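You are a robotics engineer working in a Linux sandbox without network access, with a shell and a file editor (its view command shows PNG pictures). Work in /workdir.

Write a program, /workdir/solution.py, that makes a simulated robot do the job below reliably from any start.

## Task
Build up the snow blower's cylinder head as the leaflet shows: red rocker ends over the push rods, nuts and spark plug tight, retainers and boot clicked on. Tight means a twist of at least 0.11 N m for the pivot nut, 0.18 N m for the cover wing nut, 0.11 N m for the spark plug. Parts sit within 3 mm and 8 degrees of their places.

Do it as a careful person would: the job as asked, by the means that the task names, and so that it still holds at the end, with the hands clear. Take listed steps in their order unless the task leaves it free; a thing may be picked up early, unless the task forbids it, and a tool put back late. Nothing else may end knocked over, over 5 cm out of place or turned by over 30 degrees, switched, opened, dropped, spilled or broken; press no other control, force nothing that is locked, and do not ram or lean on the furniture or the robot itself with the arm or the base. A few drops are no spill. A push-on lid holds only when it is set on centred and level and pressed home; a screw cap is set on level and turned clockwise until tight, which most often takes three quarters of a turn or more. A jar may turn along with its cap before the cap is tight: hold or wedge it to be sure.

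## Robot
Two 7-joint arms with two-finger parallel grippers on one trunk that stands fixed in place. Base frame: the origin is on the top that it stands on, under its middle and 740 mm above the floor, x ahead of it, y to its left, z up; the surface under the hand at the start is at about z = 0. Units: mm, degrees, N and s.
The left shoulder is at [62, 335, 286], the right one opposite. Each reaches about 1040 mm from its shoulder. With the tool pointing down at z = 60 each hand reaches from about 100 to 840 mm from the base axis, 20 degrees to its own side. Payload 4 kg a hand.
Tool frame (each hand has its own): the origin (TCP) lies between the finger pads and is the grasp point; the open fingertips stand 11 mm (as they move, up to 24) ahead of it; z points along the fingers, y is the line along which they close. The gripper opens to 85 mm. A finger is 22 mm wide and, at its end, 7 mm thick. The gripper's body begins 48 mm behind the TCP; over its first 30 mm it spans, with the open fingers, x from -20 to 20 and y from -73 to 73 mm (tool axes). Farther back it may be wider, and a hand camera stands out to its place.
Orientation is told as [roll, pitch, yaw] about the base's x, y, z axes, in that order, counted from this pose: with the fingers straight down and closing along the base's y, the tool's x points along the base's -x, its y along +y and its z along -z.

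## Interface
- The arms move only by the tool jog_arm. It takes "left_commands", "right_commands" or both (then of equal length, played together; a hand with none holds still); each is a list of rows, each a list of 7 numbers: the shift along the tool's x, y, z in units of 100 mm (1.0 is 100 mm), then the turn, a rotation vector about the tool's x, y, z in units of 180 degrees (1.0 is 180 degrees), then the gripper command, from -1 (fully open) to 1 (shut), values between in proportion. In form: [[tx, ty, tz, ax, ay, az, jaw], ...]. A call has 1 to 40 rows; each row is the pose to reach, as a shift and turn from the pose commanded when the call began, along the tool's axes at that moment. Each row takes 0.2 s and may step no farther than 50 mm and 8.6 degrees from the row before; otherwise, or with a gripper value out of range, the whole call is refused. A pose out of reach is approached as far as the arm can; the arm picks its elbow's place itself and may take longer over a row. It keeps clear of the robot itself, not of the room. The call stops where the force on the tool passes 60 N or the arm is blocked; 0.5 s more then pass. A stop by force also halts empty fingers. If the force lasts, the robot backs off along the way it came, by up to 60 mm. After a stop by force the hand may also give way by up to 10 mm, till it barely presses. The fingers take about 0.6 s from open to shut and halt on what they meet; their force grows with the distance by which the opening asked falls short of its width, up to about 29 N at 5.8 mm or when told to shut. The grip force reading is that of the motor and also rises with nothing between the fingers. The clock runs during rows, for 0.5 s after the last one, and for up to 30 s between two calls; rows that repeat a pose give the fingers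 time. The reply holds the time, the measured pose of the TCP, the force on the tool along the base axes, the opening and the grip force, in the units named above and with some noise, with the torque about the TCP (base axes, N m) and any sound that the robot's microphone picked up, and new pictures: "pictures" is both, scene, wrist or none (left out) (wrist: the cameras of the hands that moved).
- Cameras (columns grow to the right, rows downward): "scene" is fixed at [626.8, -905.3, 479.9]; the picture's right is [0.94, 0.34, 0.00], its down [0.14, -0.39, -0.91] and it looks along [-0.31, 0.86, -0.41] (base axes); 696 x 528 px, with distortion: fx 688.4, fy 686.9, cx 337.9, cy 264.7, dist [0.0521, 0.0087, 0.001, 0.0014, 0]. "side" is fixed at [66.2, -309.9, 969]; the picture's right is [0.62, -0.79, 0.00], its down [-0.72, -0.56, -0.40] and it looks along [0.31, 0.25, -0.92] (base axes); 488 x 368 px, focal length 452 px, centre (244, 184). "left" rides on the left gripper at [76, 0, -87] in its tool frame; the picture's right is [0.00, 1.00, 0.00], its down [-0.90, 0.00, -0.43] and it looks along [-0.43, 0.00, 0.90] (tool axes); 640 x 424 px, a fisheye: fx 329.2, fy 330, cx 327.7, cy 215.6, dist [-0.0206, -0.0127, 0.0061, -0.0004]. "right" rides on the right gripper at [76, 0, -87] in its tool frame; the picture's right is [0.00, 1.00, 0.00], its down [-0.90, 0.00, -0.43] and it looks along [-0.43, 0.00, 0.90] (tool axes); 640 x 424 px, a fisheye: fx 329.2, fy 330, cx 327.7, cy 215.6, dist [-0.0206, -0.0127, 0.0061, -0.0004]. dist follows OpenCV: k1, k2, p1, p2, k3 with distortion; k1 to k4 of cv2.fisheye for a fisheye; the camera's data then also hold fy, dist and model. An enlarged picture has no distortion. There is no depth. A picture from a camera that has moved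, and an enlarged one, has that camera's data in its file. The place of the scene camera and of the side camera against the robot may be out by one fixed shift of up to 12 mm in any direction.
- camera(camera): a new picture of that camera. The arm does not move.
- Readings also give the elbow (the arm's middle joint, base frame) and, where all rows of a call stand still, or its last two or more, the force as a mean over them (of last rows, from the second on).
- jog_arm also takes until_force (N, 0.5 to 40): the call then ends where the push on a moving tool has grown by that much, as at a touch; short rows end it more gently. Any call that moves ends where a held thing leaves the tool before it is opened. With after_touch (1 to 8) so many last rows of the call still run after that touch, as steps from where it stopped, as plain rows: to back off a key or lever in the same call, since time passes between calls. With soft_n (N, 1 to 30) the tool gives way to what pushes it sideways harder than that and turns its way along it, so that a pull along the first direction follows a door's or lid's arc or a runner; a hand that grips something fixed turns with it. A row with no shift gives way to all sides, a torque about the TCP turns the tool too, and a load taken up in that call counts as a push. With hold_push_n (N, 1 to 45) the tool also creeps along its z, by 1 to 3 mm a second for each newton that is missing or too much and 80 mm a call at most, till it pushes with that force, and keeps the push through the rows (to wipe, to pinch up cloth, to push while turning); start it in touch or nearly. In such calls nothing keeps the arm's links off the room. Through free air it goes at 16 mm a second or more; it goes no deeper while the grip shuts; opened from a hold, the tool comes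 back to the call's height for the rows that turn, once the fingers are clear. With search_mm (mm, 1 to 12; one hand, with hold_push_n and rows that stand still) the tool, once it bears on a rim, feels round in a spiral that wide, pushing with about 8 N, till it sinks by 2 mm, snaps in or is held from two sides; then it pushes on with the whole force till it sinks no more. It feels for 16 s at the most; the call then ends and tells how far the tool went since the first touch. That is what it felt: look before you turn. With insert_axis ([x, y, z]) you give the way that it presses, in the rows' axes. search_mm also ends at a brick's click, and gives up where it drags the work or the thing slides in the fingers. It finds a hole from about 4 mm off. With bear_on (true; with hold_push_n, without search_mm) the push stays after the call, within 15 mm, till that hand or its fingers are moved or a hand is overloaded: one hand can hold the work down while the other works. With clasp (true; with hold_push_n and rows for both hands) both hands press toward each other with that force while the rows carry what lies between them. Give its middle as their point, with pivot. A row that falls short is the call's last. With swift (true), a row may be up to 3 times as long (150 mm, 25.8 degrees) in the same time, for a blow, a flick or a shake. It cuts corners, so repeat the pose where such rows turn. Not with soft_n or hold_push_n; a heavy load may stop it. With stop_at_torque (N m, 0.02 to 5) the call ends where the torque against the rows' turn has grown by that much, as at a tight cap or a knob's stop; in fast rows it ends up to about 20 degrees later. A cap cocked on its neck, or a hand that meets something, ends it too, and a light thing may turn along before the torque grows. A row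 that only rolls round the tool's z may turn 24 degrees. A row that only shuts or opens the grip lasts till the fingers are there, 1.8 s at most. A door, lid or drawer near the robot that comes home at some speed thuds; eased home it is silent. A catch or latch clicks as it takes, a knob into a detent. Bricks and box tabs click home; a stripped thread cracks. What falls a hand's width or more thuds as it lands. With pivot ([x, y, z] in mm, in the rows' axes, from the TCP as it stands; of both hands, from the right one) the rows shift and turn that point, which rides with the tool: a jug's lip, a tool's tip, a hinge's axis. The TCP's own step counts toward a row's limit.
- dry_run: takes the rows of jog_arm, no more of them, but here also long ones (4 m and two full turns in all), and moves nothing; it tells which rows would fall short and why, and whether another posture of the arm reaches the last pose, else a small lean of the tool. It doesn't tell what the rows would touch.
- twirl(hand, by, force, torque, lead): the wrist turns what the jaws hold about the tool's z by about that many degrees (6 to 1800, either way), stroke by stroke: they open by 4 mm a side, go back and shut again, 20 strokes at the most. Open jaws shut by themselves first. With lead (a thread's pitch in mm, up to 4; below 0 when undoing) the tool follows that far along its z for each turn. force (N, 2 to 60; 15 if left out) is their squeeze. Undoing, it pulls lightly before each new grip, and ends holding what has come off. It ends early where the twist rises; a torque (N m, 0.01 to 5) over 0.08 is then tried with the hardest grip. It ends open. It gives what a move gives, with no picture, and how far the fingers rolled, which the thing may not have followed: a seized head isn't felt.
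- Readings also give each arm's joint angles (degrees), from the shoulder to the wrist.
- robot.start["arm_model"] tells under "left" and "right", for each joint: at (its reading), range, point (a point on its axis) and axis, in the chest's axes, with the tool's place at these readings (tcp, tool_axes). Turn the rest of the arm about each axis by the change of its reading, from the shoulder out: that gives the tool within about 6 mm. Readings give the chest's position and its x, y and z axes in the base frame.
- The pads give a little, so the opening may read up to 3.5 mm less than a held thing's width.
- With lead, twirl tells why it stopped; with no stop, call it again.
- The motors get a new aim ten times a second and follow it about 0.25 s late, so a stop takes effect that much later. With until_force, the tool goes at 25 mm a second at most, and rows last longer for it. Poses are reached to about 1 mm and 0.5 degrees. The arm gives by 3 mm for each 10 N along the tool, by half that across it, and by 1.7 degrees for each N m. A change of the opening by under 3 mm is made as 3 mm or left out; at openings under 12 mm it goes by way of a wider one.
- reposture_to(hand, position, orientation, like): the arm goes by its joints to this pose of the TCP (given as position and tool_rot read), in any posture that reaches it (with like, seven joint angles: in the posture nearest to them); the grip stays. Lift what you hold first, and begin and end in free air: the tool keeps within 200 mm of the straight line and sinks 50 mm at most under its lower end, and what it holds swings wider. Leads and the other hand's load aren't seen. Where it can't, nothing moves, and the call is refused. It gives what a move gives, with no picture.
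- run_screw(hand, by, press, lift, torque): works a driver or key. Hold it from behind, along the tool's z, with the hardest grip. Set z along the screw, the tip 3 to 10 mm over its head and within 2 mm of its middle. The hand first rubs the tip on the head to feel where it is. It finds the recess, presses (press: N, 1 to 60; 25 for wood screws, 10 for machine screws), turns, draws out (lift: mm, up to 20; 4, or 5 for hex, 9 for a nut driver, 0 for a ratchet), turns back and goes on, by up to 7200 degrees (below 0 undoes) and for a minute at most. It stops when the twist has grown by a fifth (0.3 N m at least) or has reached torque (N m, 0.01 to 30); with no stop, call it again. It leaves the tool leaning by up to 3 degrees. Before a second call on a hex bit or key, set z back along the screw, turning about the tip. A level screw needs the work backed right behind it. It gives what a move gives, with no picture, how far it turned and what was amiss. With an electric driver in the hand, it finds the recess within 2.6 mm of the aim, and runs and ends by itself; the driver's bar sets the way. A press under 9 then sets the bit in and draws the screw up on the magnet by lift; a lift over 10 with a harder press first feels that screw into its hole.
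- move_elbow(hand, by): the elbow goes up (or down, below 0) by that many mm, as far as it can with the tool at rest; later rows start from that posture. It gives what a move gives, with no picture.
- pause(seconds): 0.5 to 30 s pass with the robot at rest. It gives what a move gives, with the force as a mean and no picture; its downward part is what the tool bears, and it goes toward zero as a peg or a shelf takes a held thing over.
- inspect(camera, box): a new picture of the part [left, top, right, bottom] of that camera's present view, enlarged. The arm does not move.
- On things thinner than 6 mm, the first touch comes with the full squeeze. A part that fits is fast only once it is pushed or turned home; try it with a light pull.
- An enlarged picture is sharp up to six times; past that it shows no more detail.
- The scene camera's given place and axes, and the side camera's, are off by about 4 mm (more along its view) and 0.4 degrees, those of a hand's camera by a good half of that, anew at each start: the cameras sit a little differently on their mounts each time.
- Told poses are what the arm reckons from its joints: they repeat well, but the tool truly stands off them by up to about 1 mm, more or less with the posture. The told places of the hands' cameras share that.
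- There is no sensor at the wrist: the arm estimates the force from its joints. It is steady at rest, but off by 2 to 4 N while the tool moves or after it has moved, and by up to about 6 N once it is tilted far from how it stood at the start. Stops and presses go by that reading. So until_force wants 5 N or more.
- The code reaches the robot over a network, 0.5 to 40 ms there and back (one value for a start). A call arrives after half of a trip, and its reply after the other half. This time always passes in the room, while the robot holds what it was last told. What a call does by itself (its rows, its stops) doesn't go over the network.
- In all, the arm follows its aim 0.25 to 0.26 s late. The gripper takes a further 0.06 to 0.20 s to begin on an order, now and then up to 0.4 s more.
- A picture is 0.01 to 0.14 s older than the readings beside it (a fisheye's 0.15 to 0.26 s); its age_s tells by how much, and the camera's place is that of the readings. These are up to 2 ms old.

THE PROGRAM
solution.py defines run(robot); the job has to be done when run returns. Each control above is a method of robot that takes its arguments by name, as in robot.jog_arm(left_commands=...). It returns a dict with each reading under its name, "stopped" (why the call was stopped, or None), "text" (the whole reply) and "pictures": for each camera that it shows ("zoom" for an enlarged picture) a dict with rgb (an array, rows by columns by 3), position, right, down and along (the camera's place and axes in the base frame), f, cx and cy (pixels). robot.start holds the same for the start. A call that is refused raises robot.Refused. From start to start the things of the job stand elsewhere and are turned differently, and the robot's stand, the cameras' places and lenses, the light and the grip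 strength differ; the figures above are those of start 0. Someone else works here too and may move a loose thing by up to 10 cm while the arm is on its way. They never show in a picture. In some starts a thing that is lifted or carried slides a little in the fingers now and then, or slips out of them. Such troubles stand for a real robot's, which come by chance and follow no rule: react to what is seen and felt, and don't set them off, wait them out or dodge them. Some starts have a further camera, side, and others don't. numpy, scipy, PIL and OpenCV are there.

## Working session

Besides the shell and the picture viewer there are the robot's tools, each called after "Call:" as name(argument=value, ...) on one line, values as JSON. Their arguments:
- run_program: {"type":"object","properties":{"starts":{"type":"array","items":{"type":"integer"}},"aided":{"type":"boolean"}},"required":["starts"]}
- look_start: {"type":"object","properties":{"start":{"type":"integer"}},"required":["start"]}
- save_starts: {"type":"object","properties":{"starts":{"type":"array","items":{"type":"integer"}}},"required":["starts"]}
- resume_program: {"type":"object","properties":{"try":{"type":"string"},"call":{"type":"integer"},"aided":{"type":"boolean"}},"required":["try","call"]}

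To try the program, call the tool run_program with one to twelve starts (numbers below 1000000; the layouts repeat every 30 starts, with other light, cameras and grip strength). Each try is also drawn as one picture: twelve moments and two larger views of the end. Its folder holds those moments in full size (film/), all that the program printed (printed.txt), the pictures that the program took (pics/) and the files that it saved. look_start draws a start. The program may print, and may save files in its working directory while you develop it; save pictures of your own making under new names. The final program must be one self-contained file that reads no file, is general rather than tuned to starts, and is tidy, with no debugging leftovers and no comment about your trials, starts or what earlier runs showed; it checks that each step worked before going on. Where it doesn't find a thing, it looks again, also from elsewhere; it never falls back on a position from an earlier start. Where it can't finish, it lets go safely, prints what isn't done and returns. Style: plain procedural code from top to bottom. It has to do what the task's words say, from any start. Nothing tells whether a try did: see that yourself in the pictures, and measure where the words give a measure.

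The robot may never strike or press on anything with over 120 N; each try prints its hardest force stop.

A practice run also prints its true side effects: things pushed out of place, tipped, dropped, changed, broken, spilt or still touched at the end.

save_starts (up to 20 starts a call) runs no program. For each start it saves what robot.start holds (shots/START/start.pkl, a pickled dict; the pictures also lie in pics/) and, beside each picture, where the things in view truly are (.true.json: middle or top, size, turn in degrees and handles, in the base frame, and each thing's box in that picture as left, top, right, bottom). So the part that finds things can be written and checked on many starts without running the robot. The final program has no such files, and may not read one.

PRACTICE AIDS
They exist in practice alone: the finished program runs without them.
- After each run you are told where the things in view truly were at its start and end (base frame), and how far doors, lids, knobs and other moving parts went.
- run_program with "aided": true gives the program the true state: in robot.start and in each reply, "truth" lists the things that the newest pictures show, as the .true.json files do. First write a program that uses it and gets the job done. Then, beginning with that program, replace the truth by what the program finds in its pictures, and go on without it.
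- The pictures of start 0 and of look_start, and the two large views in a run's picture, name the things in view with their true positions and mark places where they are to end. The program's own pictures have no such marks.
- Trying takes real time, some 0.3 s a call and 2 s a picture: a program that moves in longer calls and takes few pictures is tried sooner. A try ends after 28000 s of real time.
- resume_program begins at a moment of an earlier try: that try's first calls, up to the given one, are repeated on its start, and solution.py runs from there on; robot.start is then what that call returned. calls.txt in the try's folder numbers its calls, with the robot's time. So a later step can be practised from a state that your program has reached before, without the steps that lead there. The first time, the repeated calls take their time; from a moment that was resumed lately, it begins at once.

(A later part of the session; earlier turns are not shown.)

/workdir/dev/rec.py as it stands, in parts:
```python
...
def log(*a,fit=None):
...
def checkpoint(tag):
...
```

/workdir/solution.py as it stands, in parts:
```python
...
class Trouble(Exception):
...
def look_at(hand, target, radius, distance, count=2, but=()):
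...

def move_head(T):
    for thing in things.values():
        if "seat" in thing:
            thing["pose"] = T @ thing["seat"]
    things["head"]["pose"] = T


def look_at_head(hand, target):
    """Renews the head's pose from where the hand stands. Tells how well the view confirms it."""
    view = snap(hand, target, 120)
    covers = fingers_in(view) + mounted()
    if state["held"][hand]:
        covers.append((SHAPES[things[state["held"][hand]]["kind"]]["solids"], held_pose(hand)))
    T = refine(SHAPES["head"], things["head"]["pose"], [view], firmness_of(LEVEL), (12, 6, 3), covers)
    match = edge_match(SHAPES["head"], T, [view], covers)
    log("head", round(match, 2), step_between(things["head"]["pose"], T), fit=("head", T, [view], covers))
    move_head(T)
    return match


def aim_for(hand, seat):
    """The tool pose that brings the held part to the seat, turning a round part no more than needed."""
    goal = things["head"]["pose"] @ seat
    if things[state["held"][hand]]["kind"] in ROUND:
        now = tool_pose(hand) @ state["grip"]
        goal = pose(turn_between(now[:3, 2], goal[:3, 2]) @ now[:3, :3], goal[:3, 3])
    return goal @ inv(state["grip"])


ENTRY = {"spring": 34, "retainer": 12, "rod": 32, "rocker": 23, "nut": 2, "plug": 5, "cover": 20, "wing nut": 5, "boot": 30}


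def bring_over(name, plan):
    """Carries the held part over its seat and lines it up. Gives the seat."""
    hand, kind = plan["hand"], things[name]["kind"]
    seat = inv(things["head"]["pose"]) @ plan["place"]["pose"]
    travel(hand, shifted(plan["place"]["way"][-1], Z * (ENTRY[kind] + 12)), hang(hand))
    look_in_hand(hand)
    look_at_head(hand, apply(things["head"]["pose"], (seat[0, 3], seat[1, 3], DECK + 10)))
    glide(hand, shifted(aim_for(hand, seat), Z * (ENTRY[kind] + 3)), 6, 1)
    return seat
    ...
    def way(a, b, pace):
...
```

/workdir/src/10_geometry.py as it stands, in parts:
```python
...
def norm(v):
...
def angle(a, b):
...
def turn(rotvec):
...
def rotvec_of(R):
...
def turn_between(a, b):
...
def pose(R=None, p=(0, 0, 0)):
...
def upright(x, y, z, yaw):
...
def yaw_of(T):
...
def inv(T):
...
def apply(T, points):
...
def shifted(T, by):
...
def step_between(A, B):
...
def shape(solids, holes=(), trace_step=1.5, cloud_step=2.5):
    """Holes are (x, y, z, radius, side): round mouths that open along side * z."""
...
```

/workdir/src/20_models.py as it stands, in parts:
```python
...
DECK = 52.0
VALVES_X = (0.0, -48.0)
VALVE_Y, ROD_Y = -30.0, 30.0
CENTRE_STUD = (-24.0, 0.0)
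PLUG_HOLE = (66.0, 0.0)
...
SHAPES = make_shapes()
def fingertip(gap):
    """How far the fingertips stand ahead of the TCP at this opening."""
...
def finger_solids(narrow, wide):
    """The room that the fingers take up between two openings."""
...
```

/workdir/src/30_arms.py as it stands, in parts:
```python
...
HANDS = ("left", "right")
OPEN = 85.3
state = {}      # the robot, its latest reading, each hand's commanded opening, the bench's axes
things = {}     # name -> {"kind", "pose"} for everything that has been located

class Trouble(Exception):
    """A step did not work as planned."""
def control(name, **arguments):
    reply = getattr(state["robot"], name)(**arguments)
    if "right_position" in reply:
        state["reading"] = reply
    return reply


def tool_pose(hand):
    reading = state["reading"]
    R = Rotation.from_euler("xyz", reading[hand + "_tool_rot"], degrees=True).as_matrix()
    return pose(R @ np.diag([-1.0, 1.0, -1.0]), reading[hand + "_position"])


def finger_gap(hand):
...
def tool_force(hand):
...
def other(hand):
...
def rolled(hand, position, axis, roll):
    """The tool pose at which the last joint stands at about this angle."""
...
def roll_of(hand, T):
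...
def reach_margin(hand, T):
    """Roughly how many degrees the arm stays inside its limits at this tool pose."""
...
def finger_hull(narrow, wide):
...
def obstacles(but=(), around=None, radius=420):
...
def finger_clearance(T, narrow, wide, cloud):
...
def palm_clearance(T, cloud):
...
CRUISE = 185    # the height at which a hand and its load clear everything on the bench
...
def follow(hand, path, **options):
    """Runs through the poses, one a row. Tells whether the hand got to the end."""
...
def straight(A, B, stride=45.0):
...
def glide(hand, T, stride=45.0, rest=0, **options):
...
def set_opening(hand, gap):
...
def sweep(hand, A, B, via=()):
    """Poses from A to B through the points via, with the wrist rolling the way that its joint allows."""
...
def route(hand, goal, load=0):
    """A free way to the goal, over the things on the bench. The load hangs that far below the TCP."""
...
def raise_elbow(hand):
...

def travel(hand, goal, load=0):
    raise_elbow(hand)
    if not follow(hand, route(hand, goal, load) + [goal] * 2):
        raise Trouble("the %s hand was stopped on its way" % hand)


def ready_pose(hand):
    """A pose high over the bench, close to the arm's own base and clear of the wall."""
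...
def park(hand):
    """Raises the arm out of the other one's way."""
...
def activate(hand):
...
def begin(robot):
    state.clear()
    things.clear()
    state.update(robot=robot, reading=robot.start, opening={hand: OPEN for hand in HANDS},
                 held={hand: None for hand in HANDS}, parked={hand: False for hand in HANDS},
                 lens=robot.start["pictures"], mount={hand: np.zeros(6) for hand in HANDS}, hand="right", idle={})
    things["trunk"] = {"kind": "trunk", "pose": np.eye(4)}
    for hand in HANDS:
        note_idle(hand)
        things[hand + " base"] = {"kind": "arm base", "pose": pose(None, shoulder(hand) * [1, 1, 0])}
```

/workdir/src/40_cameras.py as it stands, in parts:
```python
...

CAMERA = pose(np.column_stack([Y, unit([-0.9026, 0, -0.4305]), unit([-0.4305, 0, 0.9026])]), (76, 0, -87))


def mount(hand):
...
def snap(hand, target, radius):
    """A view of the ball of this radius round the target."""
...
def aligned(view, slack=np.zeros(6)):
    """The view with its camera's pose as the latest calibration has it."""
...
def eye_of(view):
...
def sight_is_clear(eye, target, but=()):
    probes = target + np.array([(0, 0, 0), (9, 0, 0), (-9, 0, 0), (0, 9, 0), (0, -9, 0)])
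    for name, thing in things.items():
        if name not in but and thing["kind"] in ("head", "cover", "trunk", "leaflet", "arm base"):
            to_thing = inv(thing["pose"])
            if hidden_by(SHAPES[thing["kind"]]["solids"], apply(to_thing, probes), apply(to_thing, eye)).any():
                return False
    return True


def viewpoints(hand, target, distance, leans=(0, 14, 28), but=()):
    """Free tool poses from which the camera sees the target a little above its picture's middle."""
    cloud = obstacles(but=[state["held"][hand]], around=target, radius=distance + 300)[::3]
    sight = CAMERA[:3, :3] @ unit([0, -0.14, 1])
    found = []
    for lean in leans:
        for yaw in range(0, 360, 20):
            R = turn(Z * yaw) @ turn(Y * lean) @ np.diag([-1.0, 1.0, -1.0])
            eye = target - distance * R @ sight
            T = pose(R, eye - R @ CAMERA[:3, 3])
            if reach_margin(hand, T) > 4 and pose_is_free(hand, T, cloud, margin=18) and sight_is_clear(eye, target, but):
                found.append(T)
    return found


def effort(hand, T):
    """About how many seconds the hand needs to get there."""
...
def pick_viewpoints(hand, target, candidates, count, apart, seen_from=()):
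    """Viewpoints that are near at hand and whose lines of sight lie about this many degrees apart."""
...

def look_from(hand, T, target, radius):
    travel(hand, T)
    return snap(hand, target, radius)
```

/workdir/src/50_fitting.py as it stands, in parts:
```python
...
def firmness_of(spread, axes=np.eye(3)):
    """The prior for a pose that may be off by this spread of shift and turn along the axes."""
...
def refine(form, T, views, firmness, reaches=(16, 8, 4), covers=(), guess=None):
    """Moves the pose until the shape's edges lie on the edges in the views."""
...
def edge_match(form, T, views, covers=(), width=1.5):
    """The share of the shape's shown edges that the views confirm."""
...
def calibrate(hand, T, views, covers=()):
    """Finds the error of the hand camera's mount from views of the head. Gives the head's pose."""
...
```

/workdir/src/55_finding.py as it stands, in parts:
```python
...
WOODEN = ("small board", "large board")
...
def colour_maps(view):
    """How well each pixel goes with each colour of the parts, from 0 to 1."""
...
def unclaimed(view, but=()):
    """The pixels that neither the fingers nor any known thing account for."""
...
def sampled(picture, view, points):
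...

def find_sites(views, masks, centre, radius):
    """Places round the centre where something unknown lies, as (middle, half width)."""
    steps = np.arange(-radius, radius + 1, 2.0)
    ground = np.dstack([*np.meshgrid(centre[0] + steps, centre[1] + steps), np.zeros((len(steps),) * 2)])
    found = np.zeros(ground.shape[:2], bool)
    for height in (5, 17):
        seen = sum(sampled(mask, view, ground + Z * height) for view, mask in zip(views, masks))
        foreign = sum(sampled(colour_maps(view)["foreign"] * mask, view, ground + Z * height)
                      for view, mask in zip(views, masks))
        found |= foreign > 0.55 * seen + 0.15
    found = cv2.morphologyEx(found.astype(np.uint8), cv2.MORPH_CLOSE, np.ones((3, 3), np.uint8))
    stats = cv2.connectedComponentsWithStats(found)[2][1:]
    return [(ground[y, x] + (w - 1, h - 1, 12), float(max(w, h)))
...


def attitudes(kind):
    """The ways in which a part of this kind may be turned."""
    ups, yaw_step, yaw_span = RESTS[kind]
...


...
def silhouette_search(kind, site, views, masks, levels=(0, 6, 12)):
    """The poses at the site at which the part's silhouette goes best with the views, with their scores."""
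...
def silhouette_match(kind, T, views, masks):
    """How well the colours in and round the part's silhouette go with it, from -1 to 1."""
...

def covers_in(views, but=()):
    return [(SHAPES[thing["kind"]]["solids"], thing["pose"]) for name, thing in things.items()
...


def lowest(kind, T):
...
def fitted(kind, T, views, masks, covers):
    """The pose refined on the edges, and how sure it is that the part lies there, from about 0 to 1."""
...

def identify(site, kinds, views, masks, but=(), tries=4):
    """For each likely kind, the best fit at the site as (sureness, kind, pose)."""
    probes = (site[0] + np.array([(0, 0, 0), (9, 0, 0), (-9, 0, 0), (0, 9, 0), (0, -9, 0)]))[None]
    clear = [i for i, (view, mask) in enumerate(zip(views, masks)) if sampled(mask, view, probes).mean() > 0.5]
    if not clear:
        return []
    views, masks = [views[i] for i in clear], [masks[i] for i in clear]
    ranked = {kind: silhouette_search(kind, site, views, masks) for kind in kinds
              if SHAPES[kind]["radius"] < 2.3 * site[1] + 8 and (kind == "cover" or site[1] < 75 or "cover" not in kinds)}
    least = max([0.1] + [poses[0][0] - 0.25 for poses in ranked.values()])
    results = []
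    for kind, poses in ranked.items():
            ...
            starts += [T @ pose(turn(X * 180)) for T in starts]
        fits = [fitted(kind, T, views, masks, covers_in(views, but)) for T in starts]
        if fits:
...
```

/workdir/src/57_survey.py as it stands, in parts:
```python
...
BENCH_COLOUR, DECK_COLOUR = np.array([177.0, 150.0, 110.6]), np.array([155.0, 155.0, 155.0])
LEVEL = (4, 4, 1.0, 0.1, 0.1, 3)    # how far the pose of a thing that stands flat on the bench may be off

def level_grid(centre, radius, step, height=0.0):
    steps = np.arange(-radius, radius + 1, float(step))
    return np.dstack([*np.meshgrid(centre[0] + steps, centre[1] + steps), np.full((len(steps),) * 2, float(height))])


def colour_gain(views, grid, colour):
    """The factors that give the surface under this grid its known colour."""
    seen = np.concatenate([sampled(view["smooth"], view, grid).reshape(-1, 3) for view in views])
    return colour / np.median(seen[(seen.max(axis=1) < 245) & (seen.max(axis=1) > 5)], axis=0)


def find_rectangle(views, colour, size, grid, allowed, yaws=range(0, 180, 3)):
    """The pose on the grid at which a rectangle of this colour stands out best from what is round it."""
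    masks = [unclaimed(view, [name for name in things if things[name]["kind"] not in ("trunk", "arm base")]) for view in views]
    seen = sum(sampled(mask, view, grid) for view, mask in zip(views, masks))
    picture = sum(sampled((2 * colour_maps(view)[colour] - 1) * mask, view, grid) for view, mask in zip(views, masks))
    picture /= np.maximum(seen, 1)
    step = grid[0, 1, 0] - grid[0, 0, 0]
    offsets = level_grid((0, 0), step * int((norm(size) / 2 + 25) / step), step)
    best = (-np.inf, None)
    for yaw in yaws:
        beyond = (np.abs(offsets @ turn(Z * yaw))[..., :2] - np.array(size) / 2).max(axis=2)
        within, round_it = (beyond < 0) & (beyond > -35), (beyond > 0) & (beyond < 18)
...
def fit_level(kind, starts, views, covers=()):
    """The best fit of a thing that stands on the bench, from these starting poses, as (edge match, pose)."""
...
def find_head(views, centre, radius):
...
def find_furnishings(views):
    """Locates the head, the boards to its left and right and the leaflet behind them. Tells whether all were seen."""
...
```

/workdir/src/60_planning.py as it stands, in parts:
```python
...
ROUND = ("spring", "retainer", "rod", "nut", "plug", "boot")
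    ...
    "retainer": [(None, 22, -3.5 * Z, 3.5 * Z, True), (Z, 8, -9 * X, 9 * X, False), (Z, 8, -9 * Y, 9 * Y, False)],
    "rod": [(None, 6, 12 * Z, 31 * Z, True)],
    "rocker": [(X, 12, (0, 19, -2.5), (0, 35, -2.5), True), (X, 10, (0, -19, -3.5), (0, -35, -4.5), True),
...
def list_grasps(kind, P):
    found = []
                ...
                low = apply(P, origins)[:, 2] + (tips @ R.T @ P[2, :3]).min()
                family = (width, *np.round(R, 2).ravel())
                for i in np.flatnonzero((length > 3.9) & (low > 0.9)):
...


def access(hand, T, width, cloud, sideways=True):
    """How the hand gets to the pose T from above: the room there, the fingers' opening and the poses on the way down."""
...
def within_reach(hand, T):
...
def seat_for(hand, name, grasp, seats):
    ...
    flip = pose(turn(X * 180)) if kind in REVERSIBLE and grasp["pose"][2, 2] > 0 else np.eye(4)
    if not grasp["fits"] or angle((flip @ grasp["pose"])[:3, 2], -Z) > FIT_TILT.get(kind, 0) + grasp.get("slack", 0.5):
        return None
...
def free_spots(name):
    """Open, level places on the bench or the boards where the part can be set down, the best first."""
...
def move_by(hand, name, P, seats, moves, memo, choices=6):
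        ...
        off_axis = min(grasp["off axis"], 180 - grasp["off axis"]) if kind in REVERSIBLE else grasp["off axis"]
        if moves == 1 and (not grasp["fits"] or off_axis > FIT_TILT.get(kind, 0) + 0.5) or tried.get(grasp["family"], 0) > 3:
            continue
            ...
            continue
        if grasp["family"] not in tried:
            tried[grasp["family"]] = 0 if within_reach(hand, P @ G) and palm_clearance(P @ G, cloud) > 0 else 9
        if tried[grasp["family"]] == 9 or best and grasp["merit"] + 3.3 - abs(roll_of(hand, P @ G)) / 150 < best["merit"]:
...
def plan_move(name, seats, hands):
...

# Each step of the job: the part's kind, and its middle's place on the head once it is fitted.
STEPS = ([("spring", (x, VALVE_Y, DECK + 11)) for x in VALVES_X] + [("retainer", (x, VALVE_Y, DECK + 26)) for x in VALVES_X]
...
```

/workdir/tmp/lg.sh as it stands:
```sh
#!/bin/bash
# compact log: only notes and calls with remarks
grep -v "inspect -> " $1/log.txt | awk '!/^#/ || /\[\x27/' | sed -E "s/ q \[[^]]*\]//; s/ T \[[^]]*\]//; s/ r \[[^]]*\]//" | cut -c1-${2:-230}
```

View /workdir/tmp/m.png

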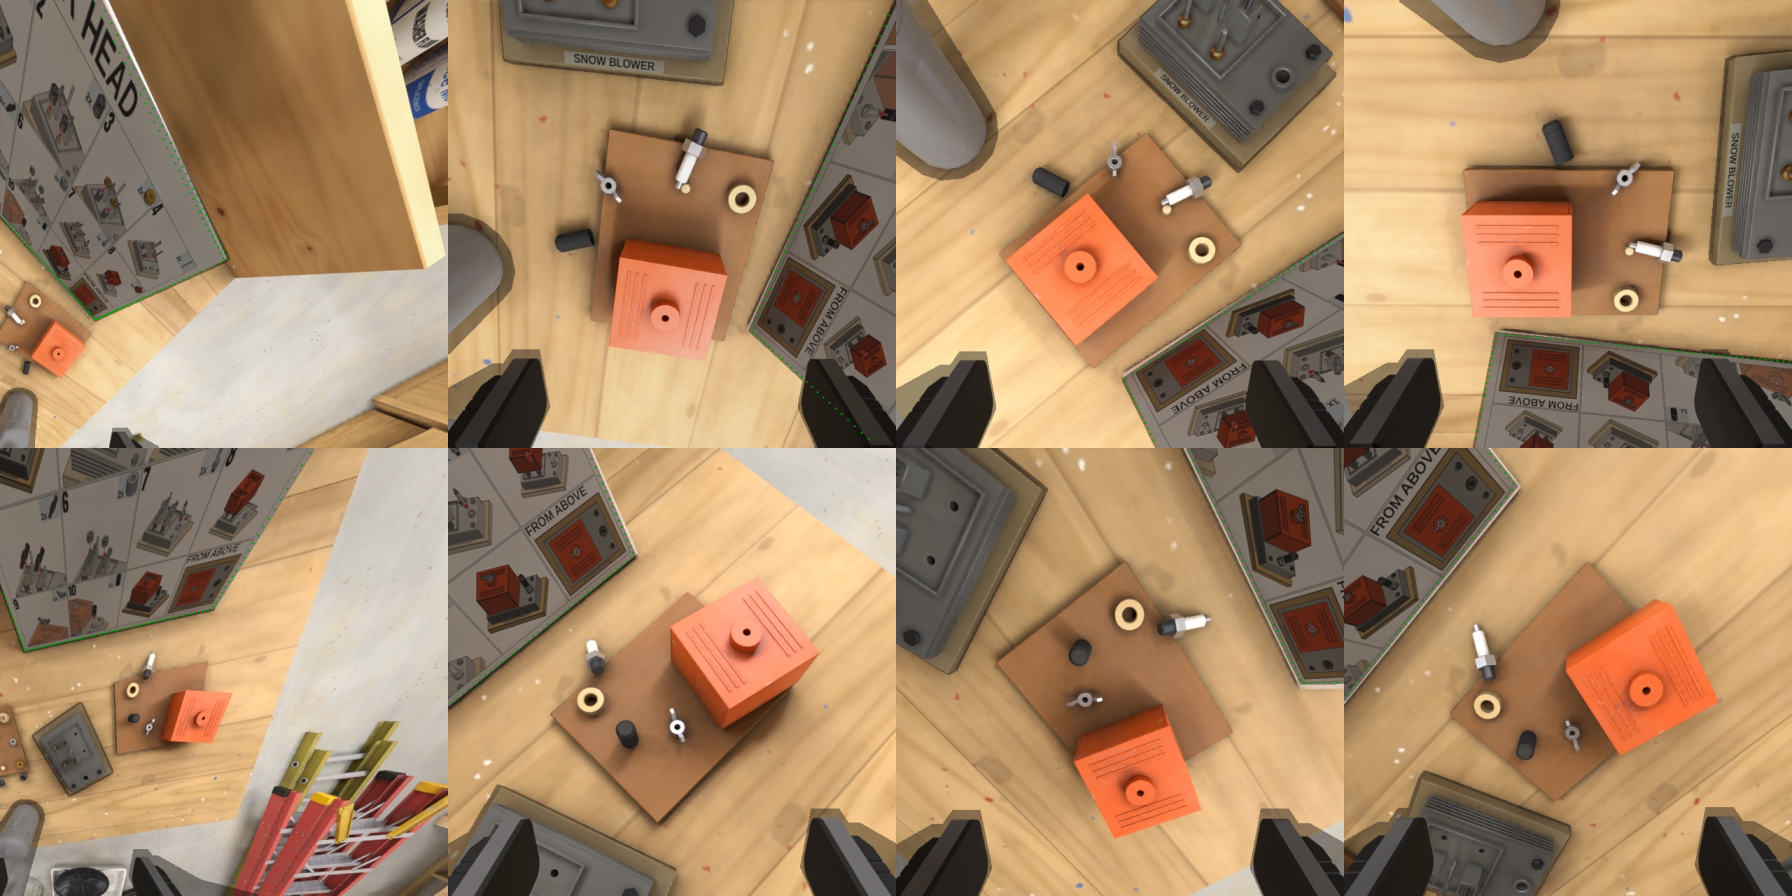

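```bash
cd /workdir; cat runs/0*/log.txt | grep -o "\[['\"].*['\"]\]" | sed -E 's/-?[0-9]+(\.[0-9]+)?/N/g' | sort | uniq -c | sort -rn | head -40 | cut -c1-330; tmp/lg.sh runs/016_start7 200 | grep -v stroke | head -70
```

```text
     12 ['taken']
     12 ['stopped in row N (right hand): TOUCH']
     11 ["stopped in row N (right hand): the force on the tool changed by as much as was asked; the commanded pose now lies on the row's line, as far along as the tool got"]
      8 ['stopped in row N (right hand): the torque grew by the amount asked; the commanded pose is now the measured one']
      8 ['fingers rolled: N', 'strokes: N']
      6 ['the right tool went since the first touch: [N, N, N]', 'stopped in row N (right hand): it sank and bears again, or is held from two sides; the commanded pose is now the measured one']
      5 ['heard: snap']
      3 ["stopped in row N (left hand): the force on the tool changed by as much as was asked; the commanded pose now lies on the row's line, as far along as the tool got"]
      2 ['stopped in row N (left hand): TOUCH']
      2 ['right hand out of reach, approached as far as the arm can: row N']
      2 ['left hand out of reach, approached as far as the arm can: row N (row N: the arm would meet the other arm; short by N mm and N degrees)']
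      2 ['fingers rolled: N', 'strokes: N', 'stopped: the twist at the wrist rose to the torque asked for']
      1 ['the left tool went since the first touch: [N, N, N]', 'stopped in row N (left hand): it sank and bears again, or is held from two sides; the commanded pose is now the measured one']
      1 ['stopped in row N (right hand): the held thing left the tool; the commanded pose is now the measured one']
      1 ['left hand out of reach, approached as far as the arm can: row N']
      1 ['heard: thud']
      1 ['heard: thud', 'stopped in row N (right hand): the held thing left the tool; the commanded pose is now the measured one']
      1 ['fingers rolled: N', 'strokes: N', 'stopped: the jaws are shut, and hold nothing']
left [ 1.17 -0.62  2.32  0.05  0.13 -0.05] [ 353.89 -202.85   -0.03]
right [-0.96  0.17 -3.07  0.4  -0.16 -0.07] [ 353.29 -202.74   -0.05]
CHECKPOINT cal 24
examine plug 1 0.8 (array([ 552.54, -268.12,   22.82]), array([ 0.99, -0.15, -0.  ]))
PLAN plug 1 right 3 [-0.   -0.   -1.   21.5  -0.    1.   -0.    0.03  1.    0.   -0.    8.5 ] 4.0 4.0 2.6
standoff 0.6 [ 0.15  0.2  -0.59 -0.   -0.42 -0.1 ]
gap 11.7 12
in hand 0.56 [-0.38 -0.05  0.46 -0.01 -0.25 -0.03]
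examine plug 1 0.79 (array([ 371.68, -398.93,   10.41]), array([ 0.94, -0.34, -0.03]))
PLAN plug 1 right 2 [ -0.43   0.71  -0.56  15.5    0.43   0.71   0.56 -15.43   0.79   0.    -0.61  20.24] 1.421329042347626 4.0 0.4
standoff 0.59 [ 0.06 -0.17 -0.07  0.1   0.02  0.01]
gap 12.1 12
in hand 0.52 [ 0.38  0.3   0.   -0.57  0.41 -1.54]
examine plug 1 0.8 (array([ 372.2 , -399.58,   30.38]), array([-0., -0.,  1.]))
PLAN plug 1 right 1 [ 0.87 -0.5   0.    0.   -0.5  -0.87  0.    0.    0.    0.   -1.   25.  ] 4.0 4.0 1.1
standoff 0.51 [ 0.25  0.04 -0.01  0.   -0.04  0.06]
gap 12.1 12
in hand 0.6 [-0.1  -0.07 -0.14  0.16 -0.22  0.41]
head 0.67 [-0.08  0.05  0.21  0.05 -0.06  0.05]
CHECKPOINT over_plug1 71
#72 jog_arm right {'right_commands': 9, 'until_force': 7} t 130.7 p [312.6, -253.7, 104.5] F [-2.3, -1.3, 1.6] g 12.1 30.7 ['stopped in row 6 (right hand): TOUCH']
landed -2.4670636776327655
#73 jog_arm right {'right_commands': 3, 'hold_push_n': 8, 'search_mm': 3} t 136.3 p [312.5, -253.8, 104.5] F [-0.8, -0.6, 0.6] g 12.1 30.3 ['the right tool went since the first touch: [-0.1, -0.1, -0.
searched -2.4744858562160914
CHECKPOINT landed_plug1 74
Z [65.82 -0.58 79.16] 51.036889942676524
CHECKPOINT plug_in 77
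Z [66.03 -0.48 78.07] 50.76126945524512
Z [65.92 -0.33 77.09] 50.259915470449364
Z [66.03 -0.5  75.71] 50.064148491701246
Z [66.07 -0.49 74.14] 62.624116217653345
Z [65.88 -0.11 74.38] 56.4757451183656
Z [66.2  -0.38 74.63] 54.99297510729739
Z [66.41 -0.4  73.76] 52.396310753869365
Z [66.1  -0.15 74.37] 52.205619400658016
CHECKPOINT plug_down 134
CHECKPOINT done_plug1 135
examine cover 1 0.85 (array([ 559.18, -401.76,   51.11]), array([0., 0., 1.]))
PLAN cover 1 right 1 [ 0.71 -0.71  0.    0.   -0.71 -0.71  0.    0.    0.    0.   -1.   52.28] 4.0 4.0 2.1
standoff 0.56 [ 0.04 -0.26  0.3   0.16 -0.07 -0.11]
gap 28.9 29.6
in hand 0.58 [ 0.01  0.11 -0.37  0.01 -0.05 -0.05]
head 0.62 [ 0.18 -0.35  0.08 -0.01  0.01  0.01]
CHECKPOINT over_cover1 149
#150 jog_arm right {'right_commands': 12, 'until_force': 7} t 287.2 p [369.0, -184.6, 144.0] F [-1.7, 0.2, -1.7] g 28.9 30.8 ['stopped in row 12 (right hand): TOUCH']
landed 0.5241615093960377
CHECKPOINT landed_cover1 151
CHECKPOINT done_cover1 153
examine wing nut 1 0.94 (array([ 459.3 , -344.82,   21.94]), array([ 0., -0.,  1.]))
PLAN wing nut 1 right 1 [-0.    1.    0.    0.    1.    0.    0.    0.    0.    0.   -1.   22.51] 4.0 4.0 0.4
standoff 0.78 [ 0.11  0.13 -0.06 -0.08  0.01 -0.02]
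gap 37.1 37.4
in hand 0.81 [-0.15  0.84 -0.04 -0.54 -0.05  0.09]
head 0.63 [-0.54  0.39  0.04  0.01 -0.02 -0.14]
CHECKPOINT over_wingnut1 167
#168 jog_arm right {'right_commands': 9, 'until_force': 7} t 317.1 p [368.3, -184.3, 169.7] F [-1.9, -1.2, 2.7] g 37.1 30.4 ['stopped in row 6 (right hand): TOUCH']
landed -1.883063434254808
#169 jog_arm right {'right_commands': 3, 'hold_push_n': 8, 'search_mm': 3} t 323.6 p [368.0, -184.2, 169.3] F [-2.2, 0.4, -0.1] g 37.1 30.6 ['the right tool went since the first touch: [-0.3, 0.0, -0.
searched -2.2843573415954666
CHECKPOINT landed_wingnut1 170
Z [-24.1    0.47 146.84] -68.87505578452817
CHECKPOINT wing_on 173
roll 85.73816271812082
Z [-24.22   0.58 146.09] -68.53231145007456
Z [-24.3    0.38 145.98] -68.84219096763997
Z [-24.34   0.35 145.06] -69.11646420940161
Z [-24.29   0.21 145.  ] -69.18855002965722
CHECKPOINT wing_part 190
CHECKPOINT done_wingnut1 191
examine boot 1 0.86 (array([ 514.03, -295.91,   22.32]), array([-0.54,  0.84, -0.  ]))
```

```bash
cd /workdir; export OMP_NUM_THREADS=1; python3 - <<'E'
def sub(p,a,b,n=1):
    s=open(p).read(); assert s.count(a)>=1,(p,a); open(p,'w').write(s.replace(a,b) if n==0 else s.replace(a,b,n))
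p='src/55_finding.py'
s=open(p).read(); a=s.index('def find_sites'); b=s.index('def attitudes')
s=s[:a]+'''def level_grid(centre, radius, step, height=0.0):
    steps = np.arange(-radius, radius + 1, float(step))
    return np.dstack([*np.meshgrid(centre[0] + steps, centre[1] + steps), np.full((len(steps),) * 2, float(height))])


def find_sites(views, masks, centre, radius, colour="foreign", heights=(5, 17)):
    """Places round the centre where something unknown lies, as (middle, half width)."""
    ground = level_grid(centre, radius, 2)
    found = np.zeros(ground.shape[:2], bool)
    for height in heights:
        seen = sum(sampled(mask, view, ground + Z * height) for view, mask in zip(views, masks))
        coloured = sum(sampled(colour_maps(view)[colour] * mask, view, ground + Z * height) for view, mask in zip(views, masks))
        found |= coloured > 0.55 * seen + 0.15
    on_leaflet = apply(inv(things["leaflet"]["pose"]), ground)
    found &= (on_leaflet[..., 1] < -6) | (np.abs(on_leaflet[..., 0]) > 240)
    found = cv2.morphologyEx(found.astype(np.uint8), cv2.MORPH_CLOSE, np.ones((3, 3), np.uint8))
    stats = cv2.connectedComponentsWithStats(found)[2][1:]
    return [(ground[y, x] + (w - 1, h - 1, 12), float(max(w, h)))
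            for x, y, w, h, area in sorted(stats, key=lambda row: -row[4]) if area >= 22 and max(w, h) < 110]


'''+s[b:]
s=s.replace('''def identify(site, kinds, views, masks, but=(), tries=4):
    """For each likely kind, the best fit at the site as (sureness, kind, pose)."""
    probes = (site[0] + np.array([(0, 0, 0), (9, 0, 0), (-9, 0, 0), (0, 9, 0), (0, -9, 0)]))[None]
    clear = [i for i, (view, mask) in enumerate(zip(views, masks)) if sampled(mask, view, probes).mean() > 0.5]
    if not clear:
        return []
    views, masks = [views[i] for i in clear], [masks[i] for i in clear]
    ranked = {kind: silhouette_search(kind, site, views, masks) for kind in kinds
              if SHAPES[kind]["radius"] < 2.3 * site[1] + 8 and (kind == "cover" or site[1] < 75 or "cover" not in kinds)}
''','''def showing(point, views, masks, share=0.5):
    """The views in which nothing known hides the point, and their masks."""
    clear = [i for i, (view, mask) in enumerate(zip(views, masks)) if sampled(mask, view, point + PROBES[None]).mean() > share]
    return [views[i] for i in clear], [masks[i] for i in clear]


def identify(site, kinds, views, masks, but=(), tries=4):
    """For each likely kind, the best fit at the site as (sureness, kind, pose)."""
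    views, masks = showing(site[0], views, masks)
    ranked = {kind: silhouette_search(kind, site, views, masks) for kind in kinds
              if views and SHAPES[kind]["radius"] < 2.3 * site[1] + 8}
''')
s=s.replace('covers_in(views, but)','bulky(but)').replace('def covers_in(views, but=()):','def bulky(but=()):').replace('def bulky(but)) for','XX')
open(p,'w').write(s)
p='src/40_cameras.py'
sub(p,'''    probes = target + np.array([(0, 0, 0), (9, 0, 0), (-9, 0, 0), (0, 9, 0), (0, -9, 0)])
''','')
sub(p,'apply(to_thing, probes)','apply(to_thing, target + PROBES)')
sub(p,'''(76, 0, -87))
''','''(76, 0, -87))
PROBES = np.array([(0, 0, 0), (9, 0, 0), (-9, 0, 0), (0, 9, 0), (0, -9, 0)])
''')
sub(p,'np.diag([-1.0, 1.0, -1.0])','DOWN')
s=open(p).read(); a=s.index('def look_from')
s=s[:a]+'''def look_at(hand, target, radius, distance, count=2, but=(), seen_from=()):
    """Views of the ball round the target from up to this many sides."""
    candidates = viewpoints(hand, target, distance, (-12, 0, 14, 28) if distance < 350 else (0, 14, 28, 40), but)
    chosen = pick_viewpoints(hand, target, candidates, count, 38 if distance < 350 else 25, seen_from)
    chosen.sort(key=lambda T: roll_of(hand, T))
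    if chosen and effort(hand, chosen[-1]) < effort(hand, chosen[0]):
        chosen.reverse()
    views = []
    for T in chosen:
        travel(hand, T)
        if state["opening"][hand] < OPEN:
            set_opening(hand, OPEN)
        views.append(snap(hand, target, radius))
    return views
'''
s=s.replace('leans=(0, 14, 28), but=()','leans, but')
open(p,'w').write(s)
p='src/30_arms.py'
sub(p,'np.diag([-1.0, 1.0, -1.0])','DOWN')
sub(p,'''OPEN = 85.3
''','''OPEN = 85.3
DOWN = np.diag([-1.0, 1.0, -1.0])    # the tool's axes with the fingers straight down
''')
sub(p,'''        state["reading"] = reply
''','''        state["reading"] = reply
    state["sounds"] += [line for line in reply["text"].split("\\n") if line.startswith("heard")]
''')
sub(p,'hand="right", idle={})','hand="right", idle={},\n                 sounds=[], lost={})')
p='src/57_survey.py'
s=open(p).read(); a=s.index('def level_grid'); b=s.index('def colour_gain'); s=s[:a]+s[b:]
s+='''

def move_head(T):
    for thing in things.values():
        if "seat" in thing:
            thing["pose"] = T @ inv(things["head"]["pose"]) @ thing["pose"]
    things["head"]["pose"] = T


def calibrate_on_head(hand):
    """Finds the colour cast and the mounting error of this hand's camera from views of the head."""
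    activate(hand)
    middle = things["head"]["pose"][:3, 3]
    views = look_at(hand, middle + 60 * Z, 115, 280, 4, ["head"])
    if not views:
        state["gain"][hand] = state["gain"][other(hand)]
        return
    state["gain"][hand] = colour_gain(views, level_grid(middle, 45, 3, DECK), DECK_COLOUR)
    match, T = find_head(views, middle, 110)
    T = calibrate(hand, T, views)
    log("calibrated", hand, len(views), round(match, 2), state["mount"][hand], step_between(things["head"]["pose"], T), fit=("head", T, [aligned(view) for view in views], ()))
    if match < 0.25:
        raise Trouble("the cylinder head was not found again from close by")
    move_head(T)


def survey_bench():
    """Finds the furnishings from high over the bench and sets up both hand cameras."""
    for x, aside, z in ((330, 0, 490), (280, 70, 520), (370, 120, 500)):
        lookout = pose(turn(Z * 215) @ turn(Y * -6) @ DOWN, (x, min(-250, tool_pose("left")[1, 3] - 300) - aside, z))
        follow("right", sweep("right", tool_pose("right"), lookout) + [lookout] * 2)
        if find_furnishings([snap("right", np.array([*p, 0.0]), 420) for p in ((230, 50), (380, -190), (500, -420))]):
            break
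    else:
        raise Trouble("the cylinder head and the parts boards were not found")
    park("right")
    behind = apply(inv(state["bench"]), tool_pose("left")[:3, 3])[1]
    glide("left", shifted(tool_pose("left"), -state["bench"][:3, 1] * max(0, behind - 120)))
    for hand in HANDS:
        calibrate_on_head(hand)


# --------------------------------------------------------------------------------------
# Keeping track of the loose parts
# --------------------------------------------------------------------------------------

COUNTS = {"spring": 2, "retainer": 2, "rod": 2, "rocker": 2, "nut": 2, "plug": 1, "cover": 1, "wing nut": 1, "boot": 1}
SURE = 0.58     # from this sureness on, a fit is taken to be a part


def loose_parts(kinds=tuple(COUNTS)):
    return [name for name, thing in things.items() if thing["kind"] in kinds and "seat" not in thing]


def missing_kinds():
    kinds = [thing["kind"] for thing in things.values()]
    return [kind for kind in COUNTS if kinds.count(kind) < COUNTS[kind]]


def add_part(kind, T):
    """Notes a part that was missing, unless it would lie in another one."""
    if kind not in missing_kinds() or any(norm(things[name]["pose"][:3, 3] - T[:3, 3]) < 9 for name in loose_parts()):
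        return False
    name = next(name for name in (kind + " 1", kind + " 2") if name not in things)
    things[name] = {"kind": kind, "pose": T, "failed": []}
    log("found", name, T[:3, 3], T[:3, 2])
    return True


def forget(name, last_seen):
    log("forget", name, last_seen)
    state["lost"][things.pop(name)["kind"]] = last_seen * (1, 1, 0)


def forget_vanished(views):
    for name in loose_parts():
        kind, T = things[name]["kind"], things[name]["pose"]
        clear, masks = showing(T[:3, 3], views, [unclaimed(view, [name]) for view in views], 0.99)
        if clear and kind != "rod" and silhouette_match(kind, T, clear, masks) < -0.05:
            forget(name, T[:3, 3])


def note_rods_in_holders(views):
    for x in (-80, 80) if "rod" in missing_kinds() else ():
        T = things["small board"]["pose"] @ pose(None, (x, 60, 45))
        covers = bulky() + [(SHAPES["small board"]["solids"], things["small board"]["pose"])]
        T = refine(SHAPES["rod"], T, views, firmness_of((1.5, 1.5, 0.4, 1, 1, 1)), (5, 3), covers)
        log("rod in holder", round(edge_match(SHAPES["rod"], T, views, covers), 2))
        if edge_match(SHAPES["rod"], T, views, covers) > 0.35:
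            add_part("rod", T)


def note_parts(views, centre, radius):
    """Brings what is known about the loose parts round the centre up to date."""
    forget_vanished(views)
    note_rods_in_holders(views)
    masks = [unclaimed(view) for view in views]
    for middle, extent in find_sites(views, masks, centre, radius + 40, "orange", (45,)) if "cover" in missing_kinds() else ():
        for sureness, kind, T in identify((middle + 30 * Z, extent), ["cover"], views, masks):
            if sureness > SURE - 0.08:
                add_part(kind, T)
    tried = []
    while True:
        masks = [unclaimed(view) for view in views]
        fits = []
        for site in find_sites(views, masks, centre, radius):
            if site[1] < 70 and not any(norm(site[0] - middle) < 2.5 and abs(site[1] - extent) < 2.5 for middle, extent in tried):
                kinds = [kind for kind in missing_kinds() if kind != "cover"]
                found = [(sureness + 0.25 * min(1, SHAPES[kind]["radius"] / site[1]), kind, T)
                         for sureness, kind, T in identify(site, kinds, views, masks, tries=2) if sureness > SURE]
                log("site", site[0][:2], site[1], [(round(fit[0], 2), fit[1]) for fit in found])
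                if found:
                    fits.append(max(found, key=lambda fit: fit[0]))
                else:
                    tried.append(site)
        if not [add_part(kind, T) for _, kind, T in sorted(fits, key=lambda fit: -fit[0])].count(True):
            return


def search_round(hand, centre, radius, count=2):
    """Looks for parts round the centre, from other sides than before."""
    earlier = state.setdefault("searched from", {}).setdefault((*np.round(centre[:2] / 60), radius), [])
    views = look_at(hand, centre + 10 * Z, radius + 25, 150 + 1.5 * radius, count, loose_parts(["cover"]), earlier)
    earlier += [eye_of(view) for view in views]
    for board in WOODEN:
        if views and norm(things[board]["pose"][:3, 3] - centre) < 120:
            match, T = fit_level(board, [things[board]["pose"]], views, bulky())
            log("board", round(match, 2), step_between(things[board]["pose"], T), fit=(board, T, views, bulky()))
            if match > 0.3:
                things[board]["pose"] = T
    if views:
        note_parts(views, centre, radius)


def hand_for(point):
    """The hand that has the best view of the point, the one at work if it will do."""
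    def sides(hand):
        return sum(reach_margin(hand, rolled(hand, point + 110 * Z + 45 * turn(Z * yaw) @ X, -Z, 0)) > 6
                   for yaw in range(0, 360, 45))

    hand = state["hand"]
    return hand if sides(hand) >= min(6, sides(other(hand))) else other(hand)


def search_for(kinds):
    """Looks over the bench, ever wider and with both hands, until no part of these kinds is missing."""
    zones = [(things[name]["pose"][:3, 3], 190) for name in (*WOODEN, "head")]
    outskirts = [(apply(state["bench"], (x, y, 0)), 190) for x, y in ((240, -200), (520, -170), (0, -200), (650, 30),
                                                                      (-170, 30), (40, 170))]
    clues = [(state["lost"][kind], 130) for kind in kinds if kind in state["lost"]]
    for hand, places in (("right", clues + zones + clues + zones[:2]), ("left", clues + zones[::2]), ("right", outskirts + zones)):
        for centre, radius in places:
            if not set(kinds) & set(missing_kinds()):
                return
            activate(hand_for(centre) if radius < 190 else hand)
            search_round(state["hand"], centre, radius)
'''
open(p,'w').write(s)

p='src/60_planning.py'
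sub(p,'''"rod": [(None, 6, 12 * Z, 31 * Z, True)],''','''"rod": [(None, 6, 12 * Z, 31 * Z, True), (None, 6, -12 * Z, -31 * Z, True)],''')
sub(p,'''family = (width, *np.round(R, 2).ravel())''','''family = (width, *line[10], *np.round(R, 2).ravel())''')
sub(p,'''FIT_TILT.get(kind, 0) + grasp.get("slack", 0.5)''','''FIT_TILT.get(kind, 0) + 0.5''')
sub(p,'''        if grasp["family"] not in tried:
''','''        if any(norm(step_between(P @ G, T)[:3]) < 12 and norm(step_between(P @ G, T)[3:]) < 20 for T in things[name]["failed"]):
            continue
        if grasp["family"] not in tried:
''')
s=open(p).read(); s=s[:s.index('# Each step of the job')].rstrip()+'\n'; open(p,'w').write(s)
E
cat > src/70_handling.py <<'E'


# --------------------------------------------------------------------------------------
# Looking closely, picking up and setting down
# --------------------------------------------------------------------------------------


def fingers_in(view):
    return [(finger_solids(view["gap"], view["gap"]), view["tool"])]


def neighbours(name):
    """The solids that may hide some of this part."""
    middle = things[name]["pose"][:3, 3]
    return [(SHAPES[thing["kind"]]["solids"], thing["pose"]) for other_name, thing in things.items()
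            if other_name != name and norm(thing["pose"][:3, 3] - middle) < SHAPES[thing["kind"]]["radius"] + 120]


def close_fit(kind, starts, views, firmness, covers, reach=3.0):
    """The best fit on the edges of close views, as (edge match, pose). The first start is the likeliest."""
    per_mm = min(view["f"] / norm(starts[0][:3, 3] - eye_of(view)) for view in views)
    poses = [refine(SHAPES[kind], T, views, firmness, [int(mm * per_mm) + 2 for mm in (reach, reach / 2, 0.6)], covers)
             for T in starts]
    fits = [(edge_match(SHAPES[kind], T, views, covers, max(1.0, 0.2 * per_mm)), T) for T in poses]
    return max(fits, key=lambda fit: fit[0] + 0.08 * (fit is fits[0]))


def examine(name):
    """Looks at a loose part from close by and renews its pose."""
    thing = things[name]
    kind, size, middle = thing["kind"], SHAPES[thing["kind"]]["radius"], thing["pose"][:3, 3]
    views = []
    for hand in (hand_for(middle), other(hand_for(middle))):
        if len(views) < 2:
            activate(hand)
            views += look_at(hand, middle, max(35, 1.2 * size + 8), 180 + size, 2, [name], thing.setdefault("seen from", []))
    thing["seen from"] = [eye_of(view) for view in views] if thing["failed"] else []
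    masks = [unclaimed(view, [name]) for view in views]
    if kind == "rod" and views:
        sureness, T = fitted(kind, thing["pose"], views, masks, neighbours(name))
    else:
        fits = identify((middle, size / 2 + 8), [kind], views, masks, [name])
        sureness, _, T = fits[0] if fits else (0, None, None)
    log("examine", name, round(sureness, 2), T is None or (T[:3, 3], T[:3, 2]), fit=T is not None and (kind, T, views, ()))
    if sureness < 0.5:
        forget(name, middle)
        raise Trouble("the %s is not where it was seen" % kind)
    thing["pose"] = T


def held_pose(hand):
    return tool_pose(hand) @ state["grip"]


def look_in_hand(hand):
    """Renews the held part's pose in the hand, where it may have slid or swung."""
    kind = things[state["held"][hand]]["kind"]
    if finger_gap(hand) < 2.5:
        raise Trouble("the %s slipped out of the fingers" % kind)
    view = snap(hand, held_pose(hand)[:3, 3], SHAPES[kind]["radius"] + 14)
    pads = pose(None, (0, 0, fingertip(finger_gap(hand)) - 5))
    starts = [view["tool"] @ pads @ pose(turn(Y * swing), (x, 0, z)) @ inv(pads) @ state["grip"]
              for swing in (0, -12, 12) for x, z in ((0, 0), (0, 4), (0, 8), (-4, 2), (4, 2))]
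    match, T = close_fit(kind, starts, [view], firmness_of((1.5, 0.5, 1.5, 1, 4, 2), view["tool"]), fingers_in(view))
    log("in hand", round(match, 2), step_between(state["grip"], inv(view["tool"]) @ T), fit=(kind, T, [view], fingers_in(view)))
    state["grip"] = inv(view["tool"]) @ T


def pick_up(name, plan):
    hand, thing, grasp = plan["hand"], things[name], plan["grasp"]
    kind, planned = thing["kind"], thing["pose"]
    activate(hand)
    travel(hand, plan["pick"]["way"][0], opening=plan["pick"]["opening"])
    view = snap(hand, planned[:3, 3], SHAPES[kind]["radius"] + 12)
    covers = fingers_in(view) + neighbours(name)
    match, T = close_fit(kind, [planned], [view], firmness_of((1.5, 1.5, 0.4, 0.5, 0.5, 1)), covers, 2)
    log("standoff", round(match, 2), step_between(planned, T), fit=(kind, T, [view], covers))
    thing["failed"].append(plan["pick"]["way"][-1])
    if match < 0.2:
        raise Trouble("the %s is not seen under the hand" % kind)
    thing["pose"] = T
    top, raised, goal = [shifted(A, T[:3, 3] - planned[:3, 3]) for A in plan["pick"]["way"]]
    glide(hand, raised, 15)
    glide(hand, goal, 6, 1, until_force=9)
    if norm(tool_pose(hand)[:3, 3] - goal[:3, 3]) < 2.5:
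        state["grip"] = inv(tool_pose(hand)) @ T
        state["grip"][1, 3] *= kind not in ROUND
        set_opening(hand, 0)
        log("gap", finger_gap(hand), grasp["width"])
        if -(9 if kind == "boot" else 4) < finger_gap(hand) - grasp["width"] < 2:
            state["held"][hand] = name
            thing["failed"] = []
        else:
            set_opening(hand, plan["pick"]["opening"])
    lifted = follow(hand, straight(tool_pose(hand), raised, 6) + straight(raised, top, 15))
    if not lifted or not state["held"][hand]:
        raise Trouble("the %s was not picked up" % kind)


def hang(hand):
    """How far the held part may reach below the fingers."""
    form = SHAPES[things[state["held"][hand]]["kind"]]
    return float(max(0, np.linalg.norm(apply(state["grip"], form["corners"]), axis=1).max() - 15))


def rise(hand, by):
    here = tool_pose(hand)
    clear = shifted(here, Z * min(by, 12))
    return follow(hand, straight(here, clear, 6) + straight(clear, shifted(here, Z * by), 25))


def let_go(hand, opening):
    things[state["held"][hand]]["pose"] = held_pose(hand)
    set_opening(hand, opening)
    state["held"][hand] = None


def set_down(hand, place):
    name, goal = state["held"][hand], place["way"][-1]
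    kind = things[name]["kind"]
    travel(hand, shifted(goal, Z * 40), hang(hand))
    look_in_hand(hand)
    lean = turn_between((goal @ state["grip"])[:3, 2], place["pose"][:3, 2])
    if 4 < norm(rotvec_of(lean)) < 30 and within_reach(hand, pose(lean @ goal[:3, :3], goal[:3, 3])):
        goal = pose(lean @ goal[:3, :3], goal[:3, 3])
    fingers = apply(goal, finger_hull(finger_gap(hand), place["opening"])["corners"])[:, 2].min()
    goal = shifted(goal, Z * max(lowest(kind, place["pose"]) - lowest(kind, goal @ state["grip"]),
                                 lowest(kind, place["settled"]) + 1.2 - fingers))
    glide(hand, shifted(goal, Z * 6), 15)
    glide(hand, shifted(goal, -Z * 0.5), 2.5, 1, until_force=6)
    let_go(hand, place["opening"])
    things[name]["pose"] = pose(place["settled"], (*things[name]["pose"][:2, 3], place["settled"][2, 3]))
    rise(hand, 50)


def put_aside(hand):
    """Sets the held part down on an open spot, leaning as it does now."""
    name = state["held"][hand]
    for spot in free_spots(name):
        for yaw in sorted(range(-180, 180, 20), key=abs):
            T = pose(turn(Z * yaw) @ tool_pose(hand)[:3, :3])
            P = T @ state["grip"]
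            fingers = apply(T, finger_hull(finger_gap(hand), finger_gap(hand) + 12)["corners"])[:, 2].min()
            T = shifted(T, spot - P[:3, 3] * (1, 1, 0) + Z * max(-lowest(things[name]["kind"], P), 1.3 - fingers))
            entry = within_reach(hand, T) and access(hand, T, finger_gap(hand) + 5, obstacles([name], spot), False)
            if entry:
                P = T @ state["grip"]
                return set_down(hand, {**entry, "pose": P, "settled": shifted(P, Z * (spot[2] - lowest(things[name]["kind"], P)))})
    raise Trouble("there is no room to set the %s down" % things[name]["kind"])
E
cat > src/75_assembly.py <<'E'


# --------------------------------------------------------------------------------------
# Fitting the parts to the head
# --------------------------------------------------------------------------------------

# Each step of the leaflet: the part's kind, and its middle's place on the head once it is fitted.
STEPS = ([("spring", (x, VALVE_Y, 63.0)) for x in VALVES_X] + [("retainer", (x, VALVE_Y, 78.0)) for x in VALVES_X]
         + [("rod", (x, ROD_Y, 53.2)) for x in VALVES_X] + [("rocker", (x, 0, 93.4)) for x in VALVES_X]
         + [("nut", (x, 0, 104.4)) for x in VALVES_X]
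         + [("plug", (*PLUG_HOLE, 74.1)), ("cover", (*CENTRE_STUD, 91.3)), ("wing nut", (*CENTRE_STUD, 140.3)),
            ("boot", (*PLUG_HOLE, 93.6))])
# How high a part rests over its place before it is screwed or clicked on, and how far it slides to get there.
REST = {"retainer": 2.0, "nut": 5.2, "plug": 5.2, "wing nut": 6.6, "boot": 0.9}
ENTRY = {"spring": 34, "retainer": 10, "rod": 32, "rocker": 23, "nut": 6, "plug": 7, "cover": 30, "wing nut": 7, "boot": 30}
# Where the fingers hold a threaded part: their tips' height on the head, the width held and the opening between strokes.
SPIN_GRIP = {"nut": (104.5, 16.6, 22), "plug": (78.0, 12, 20), "wing nut": (133.1, 16, 48)}
TIGHTEN_GRIP = {**SPIN_GRIP, "plug": (59.5, 20, 31)}
PITCH = {"nut": 1.0, "plug": 1.25, "wing nut": 1.0}
TIGHTEN_STEP = {"nut": 11, "plug": 3, "wing nut": 7}
TIGHT = {"nut": 0.15, "plug": 0.19, "wing nut": 0.26}    # N m, with a margin over what the task asks
# Where the fingertips bear on a part that clicks on, and their opening.
PRESS_GRIP = {"retainer": (82.0, 9), "boot": (113.6, 0)}


def seats_of(kind, place):
    yaws = {"rocker": (0,), "cover": (0, 180)}.get(kind, range(0, 360, 15))
    return [things["head"]["pose"] @ upright(*place[:2], place[2] + REST.get(kind, 0), yaw) for yaw in yaws]


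def on_head(T):
    return inv(things["head"]["pose"]) @ T


def look_at_head(hand, place):
    """Renews the head's pose from where the hand stands."""
    view = snap(hand, apply(things["head"]["pose"], (place[0] / 2, place[1] / 2, DECK)), 120)
    covers = fingers_in(view) + [(SHAPES[thing["kind"]]["solids"], thing["pose"]) for thing in things.values() if "seat" in thing]
    if state["held"][hand]:
        covers.append((SHAPES[things[state["held"][hand]]["kind"]]["solids"], held_pose(hand)))
    T = refine(SHAPES["head"], things["head"]["pose"], [view], firmness_of(LEVEL), (12, 6, 3), covers)
    match = edge_match(SHAPES["head"], T, [view], covers)
    log("head", round(match, 2), step_between(things["head"]["pose"], T), fit=("head", T, [view], covers))
    if match < 0.3:
        state["lost"]["head"] = things["head"]["pose"][:3, 3]
        raise Trouble("the cylinder head is not where it was seen")
    move_head(T)


def find_head_again(hand):
    middle = things["head"]["pose"][:3, 3]
    views = look_at(hand, middle + 50 * Z, 220, 400, 3, list(things))
    match, T = max([find_head(views, middle, 130), fit_level("head", [things["head"]["pose"]], views)], key=lambda fit: fit[0])
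    log("head again", round(match, 2), step_between(things["head"]["pose"], T), fit=("head", T, views, ()))
    if match > 0.25:
        move_head(T)
        del state["lost"]["head"]


def aim_for(hand, seat):
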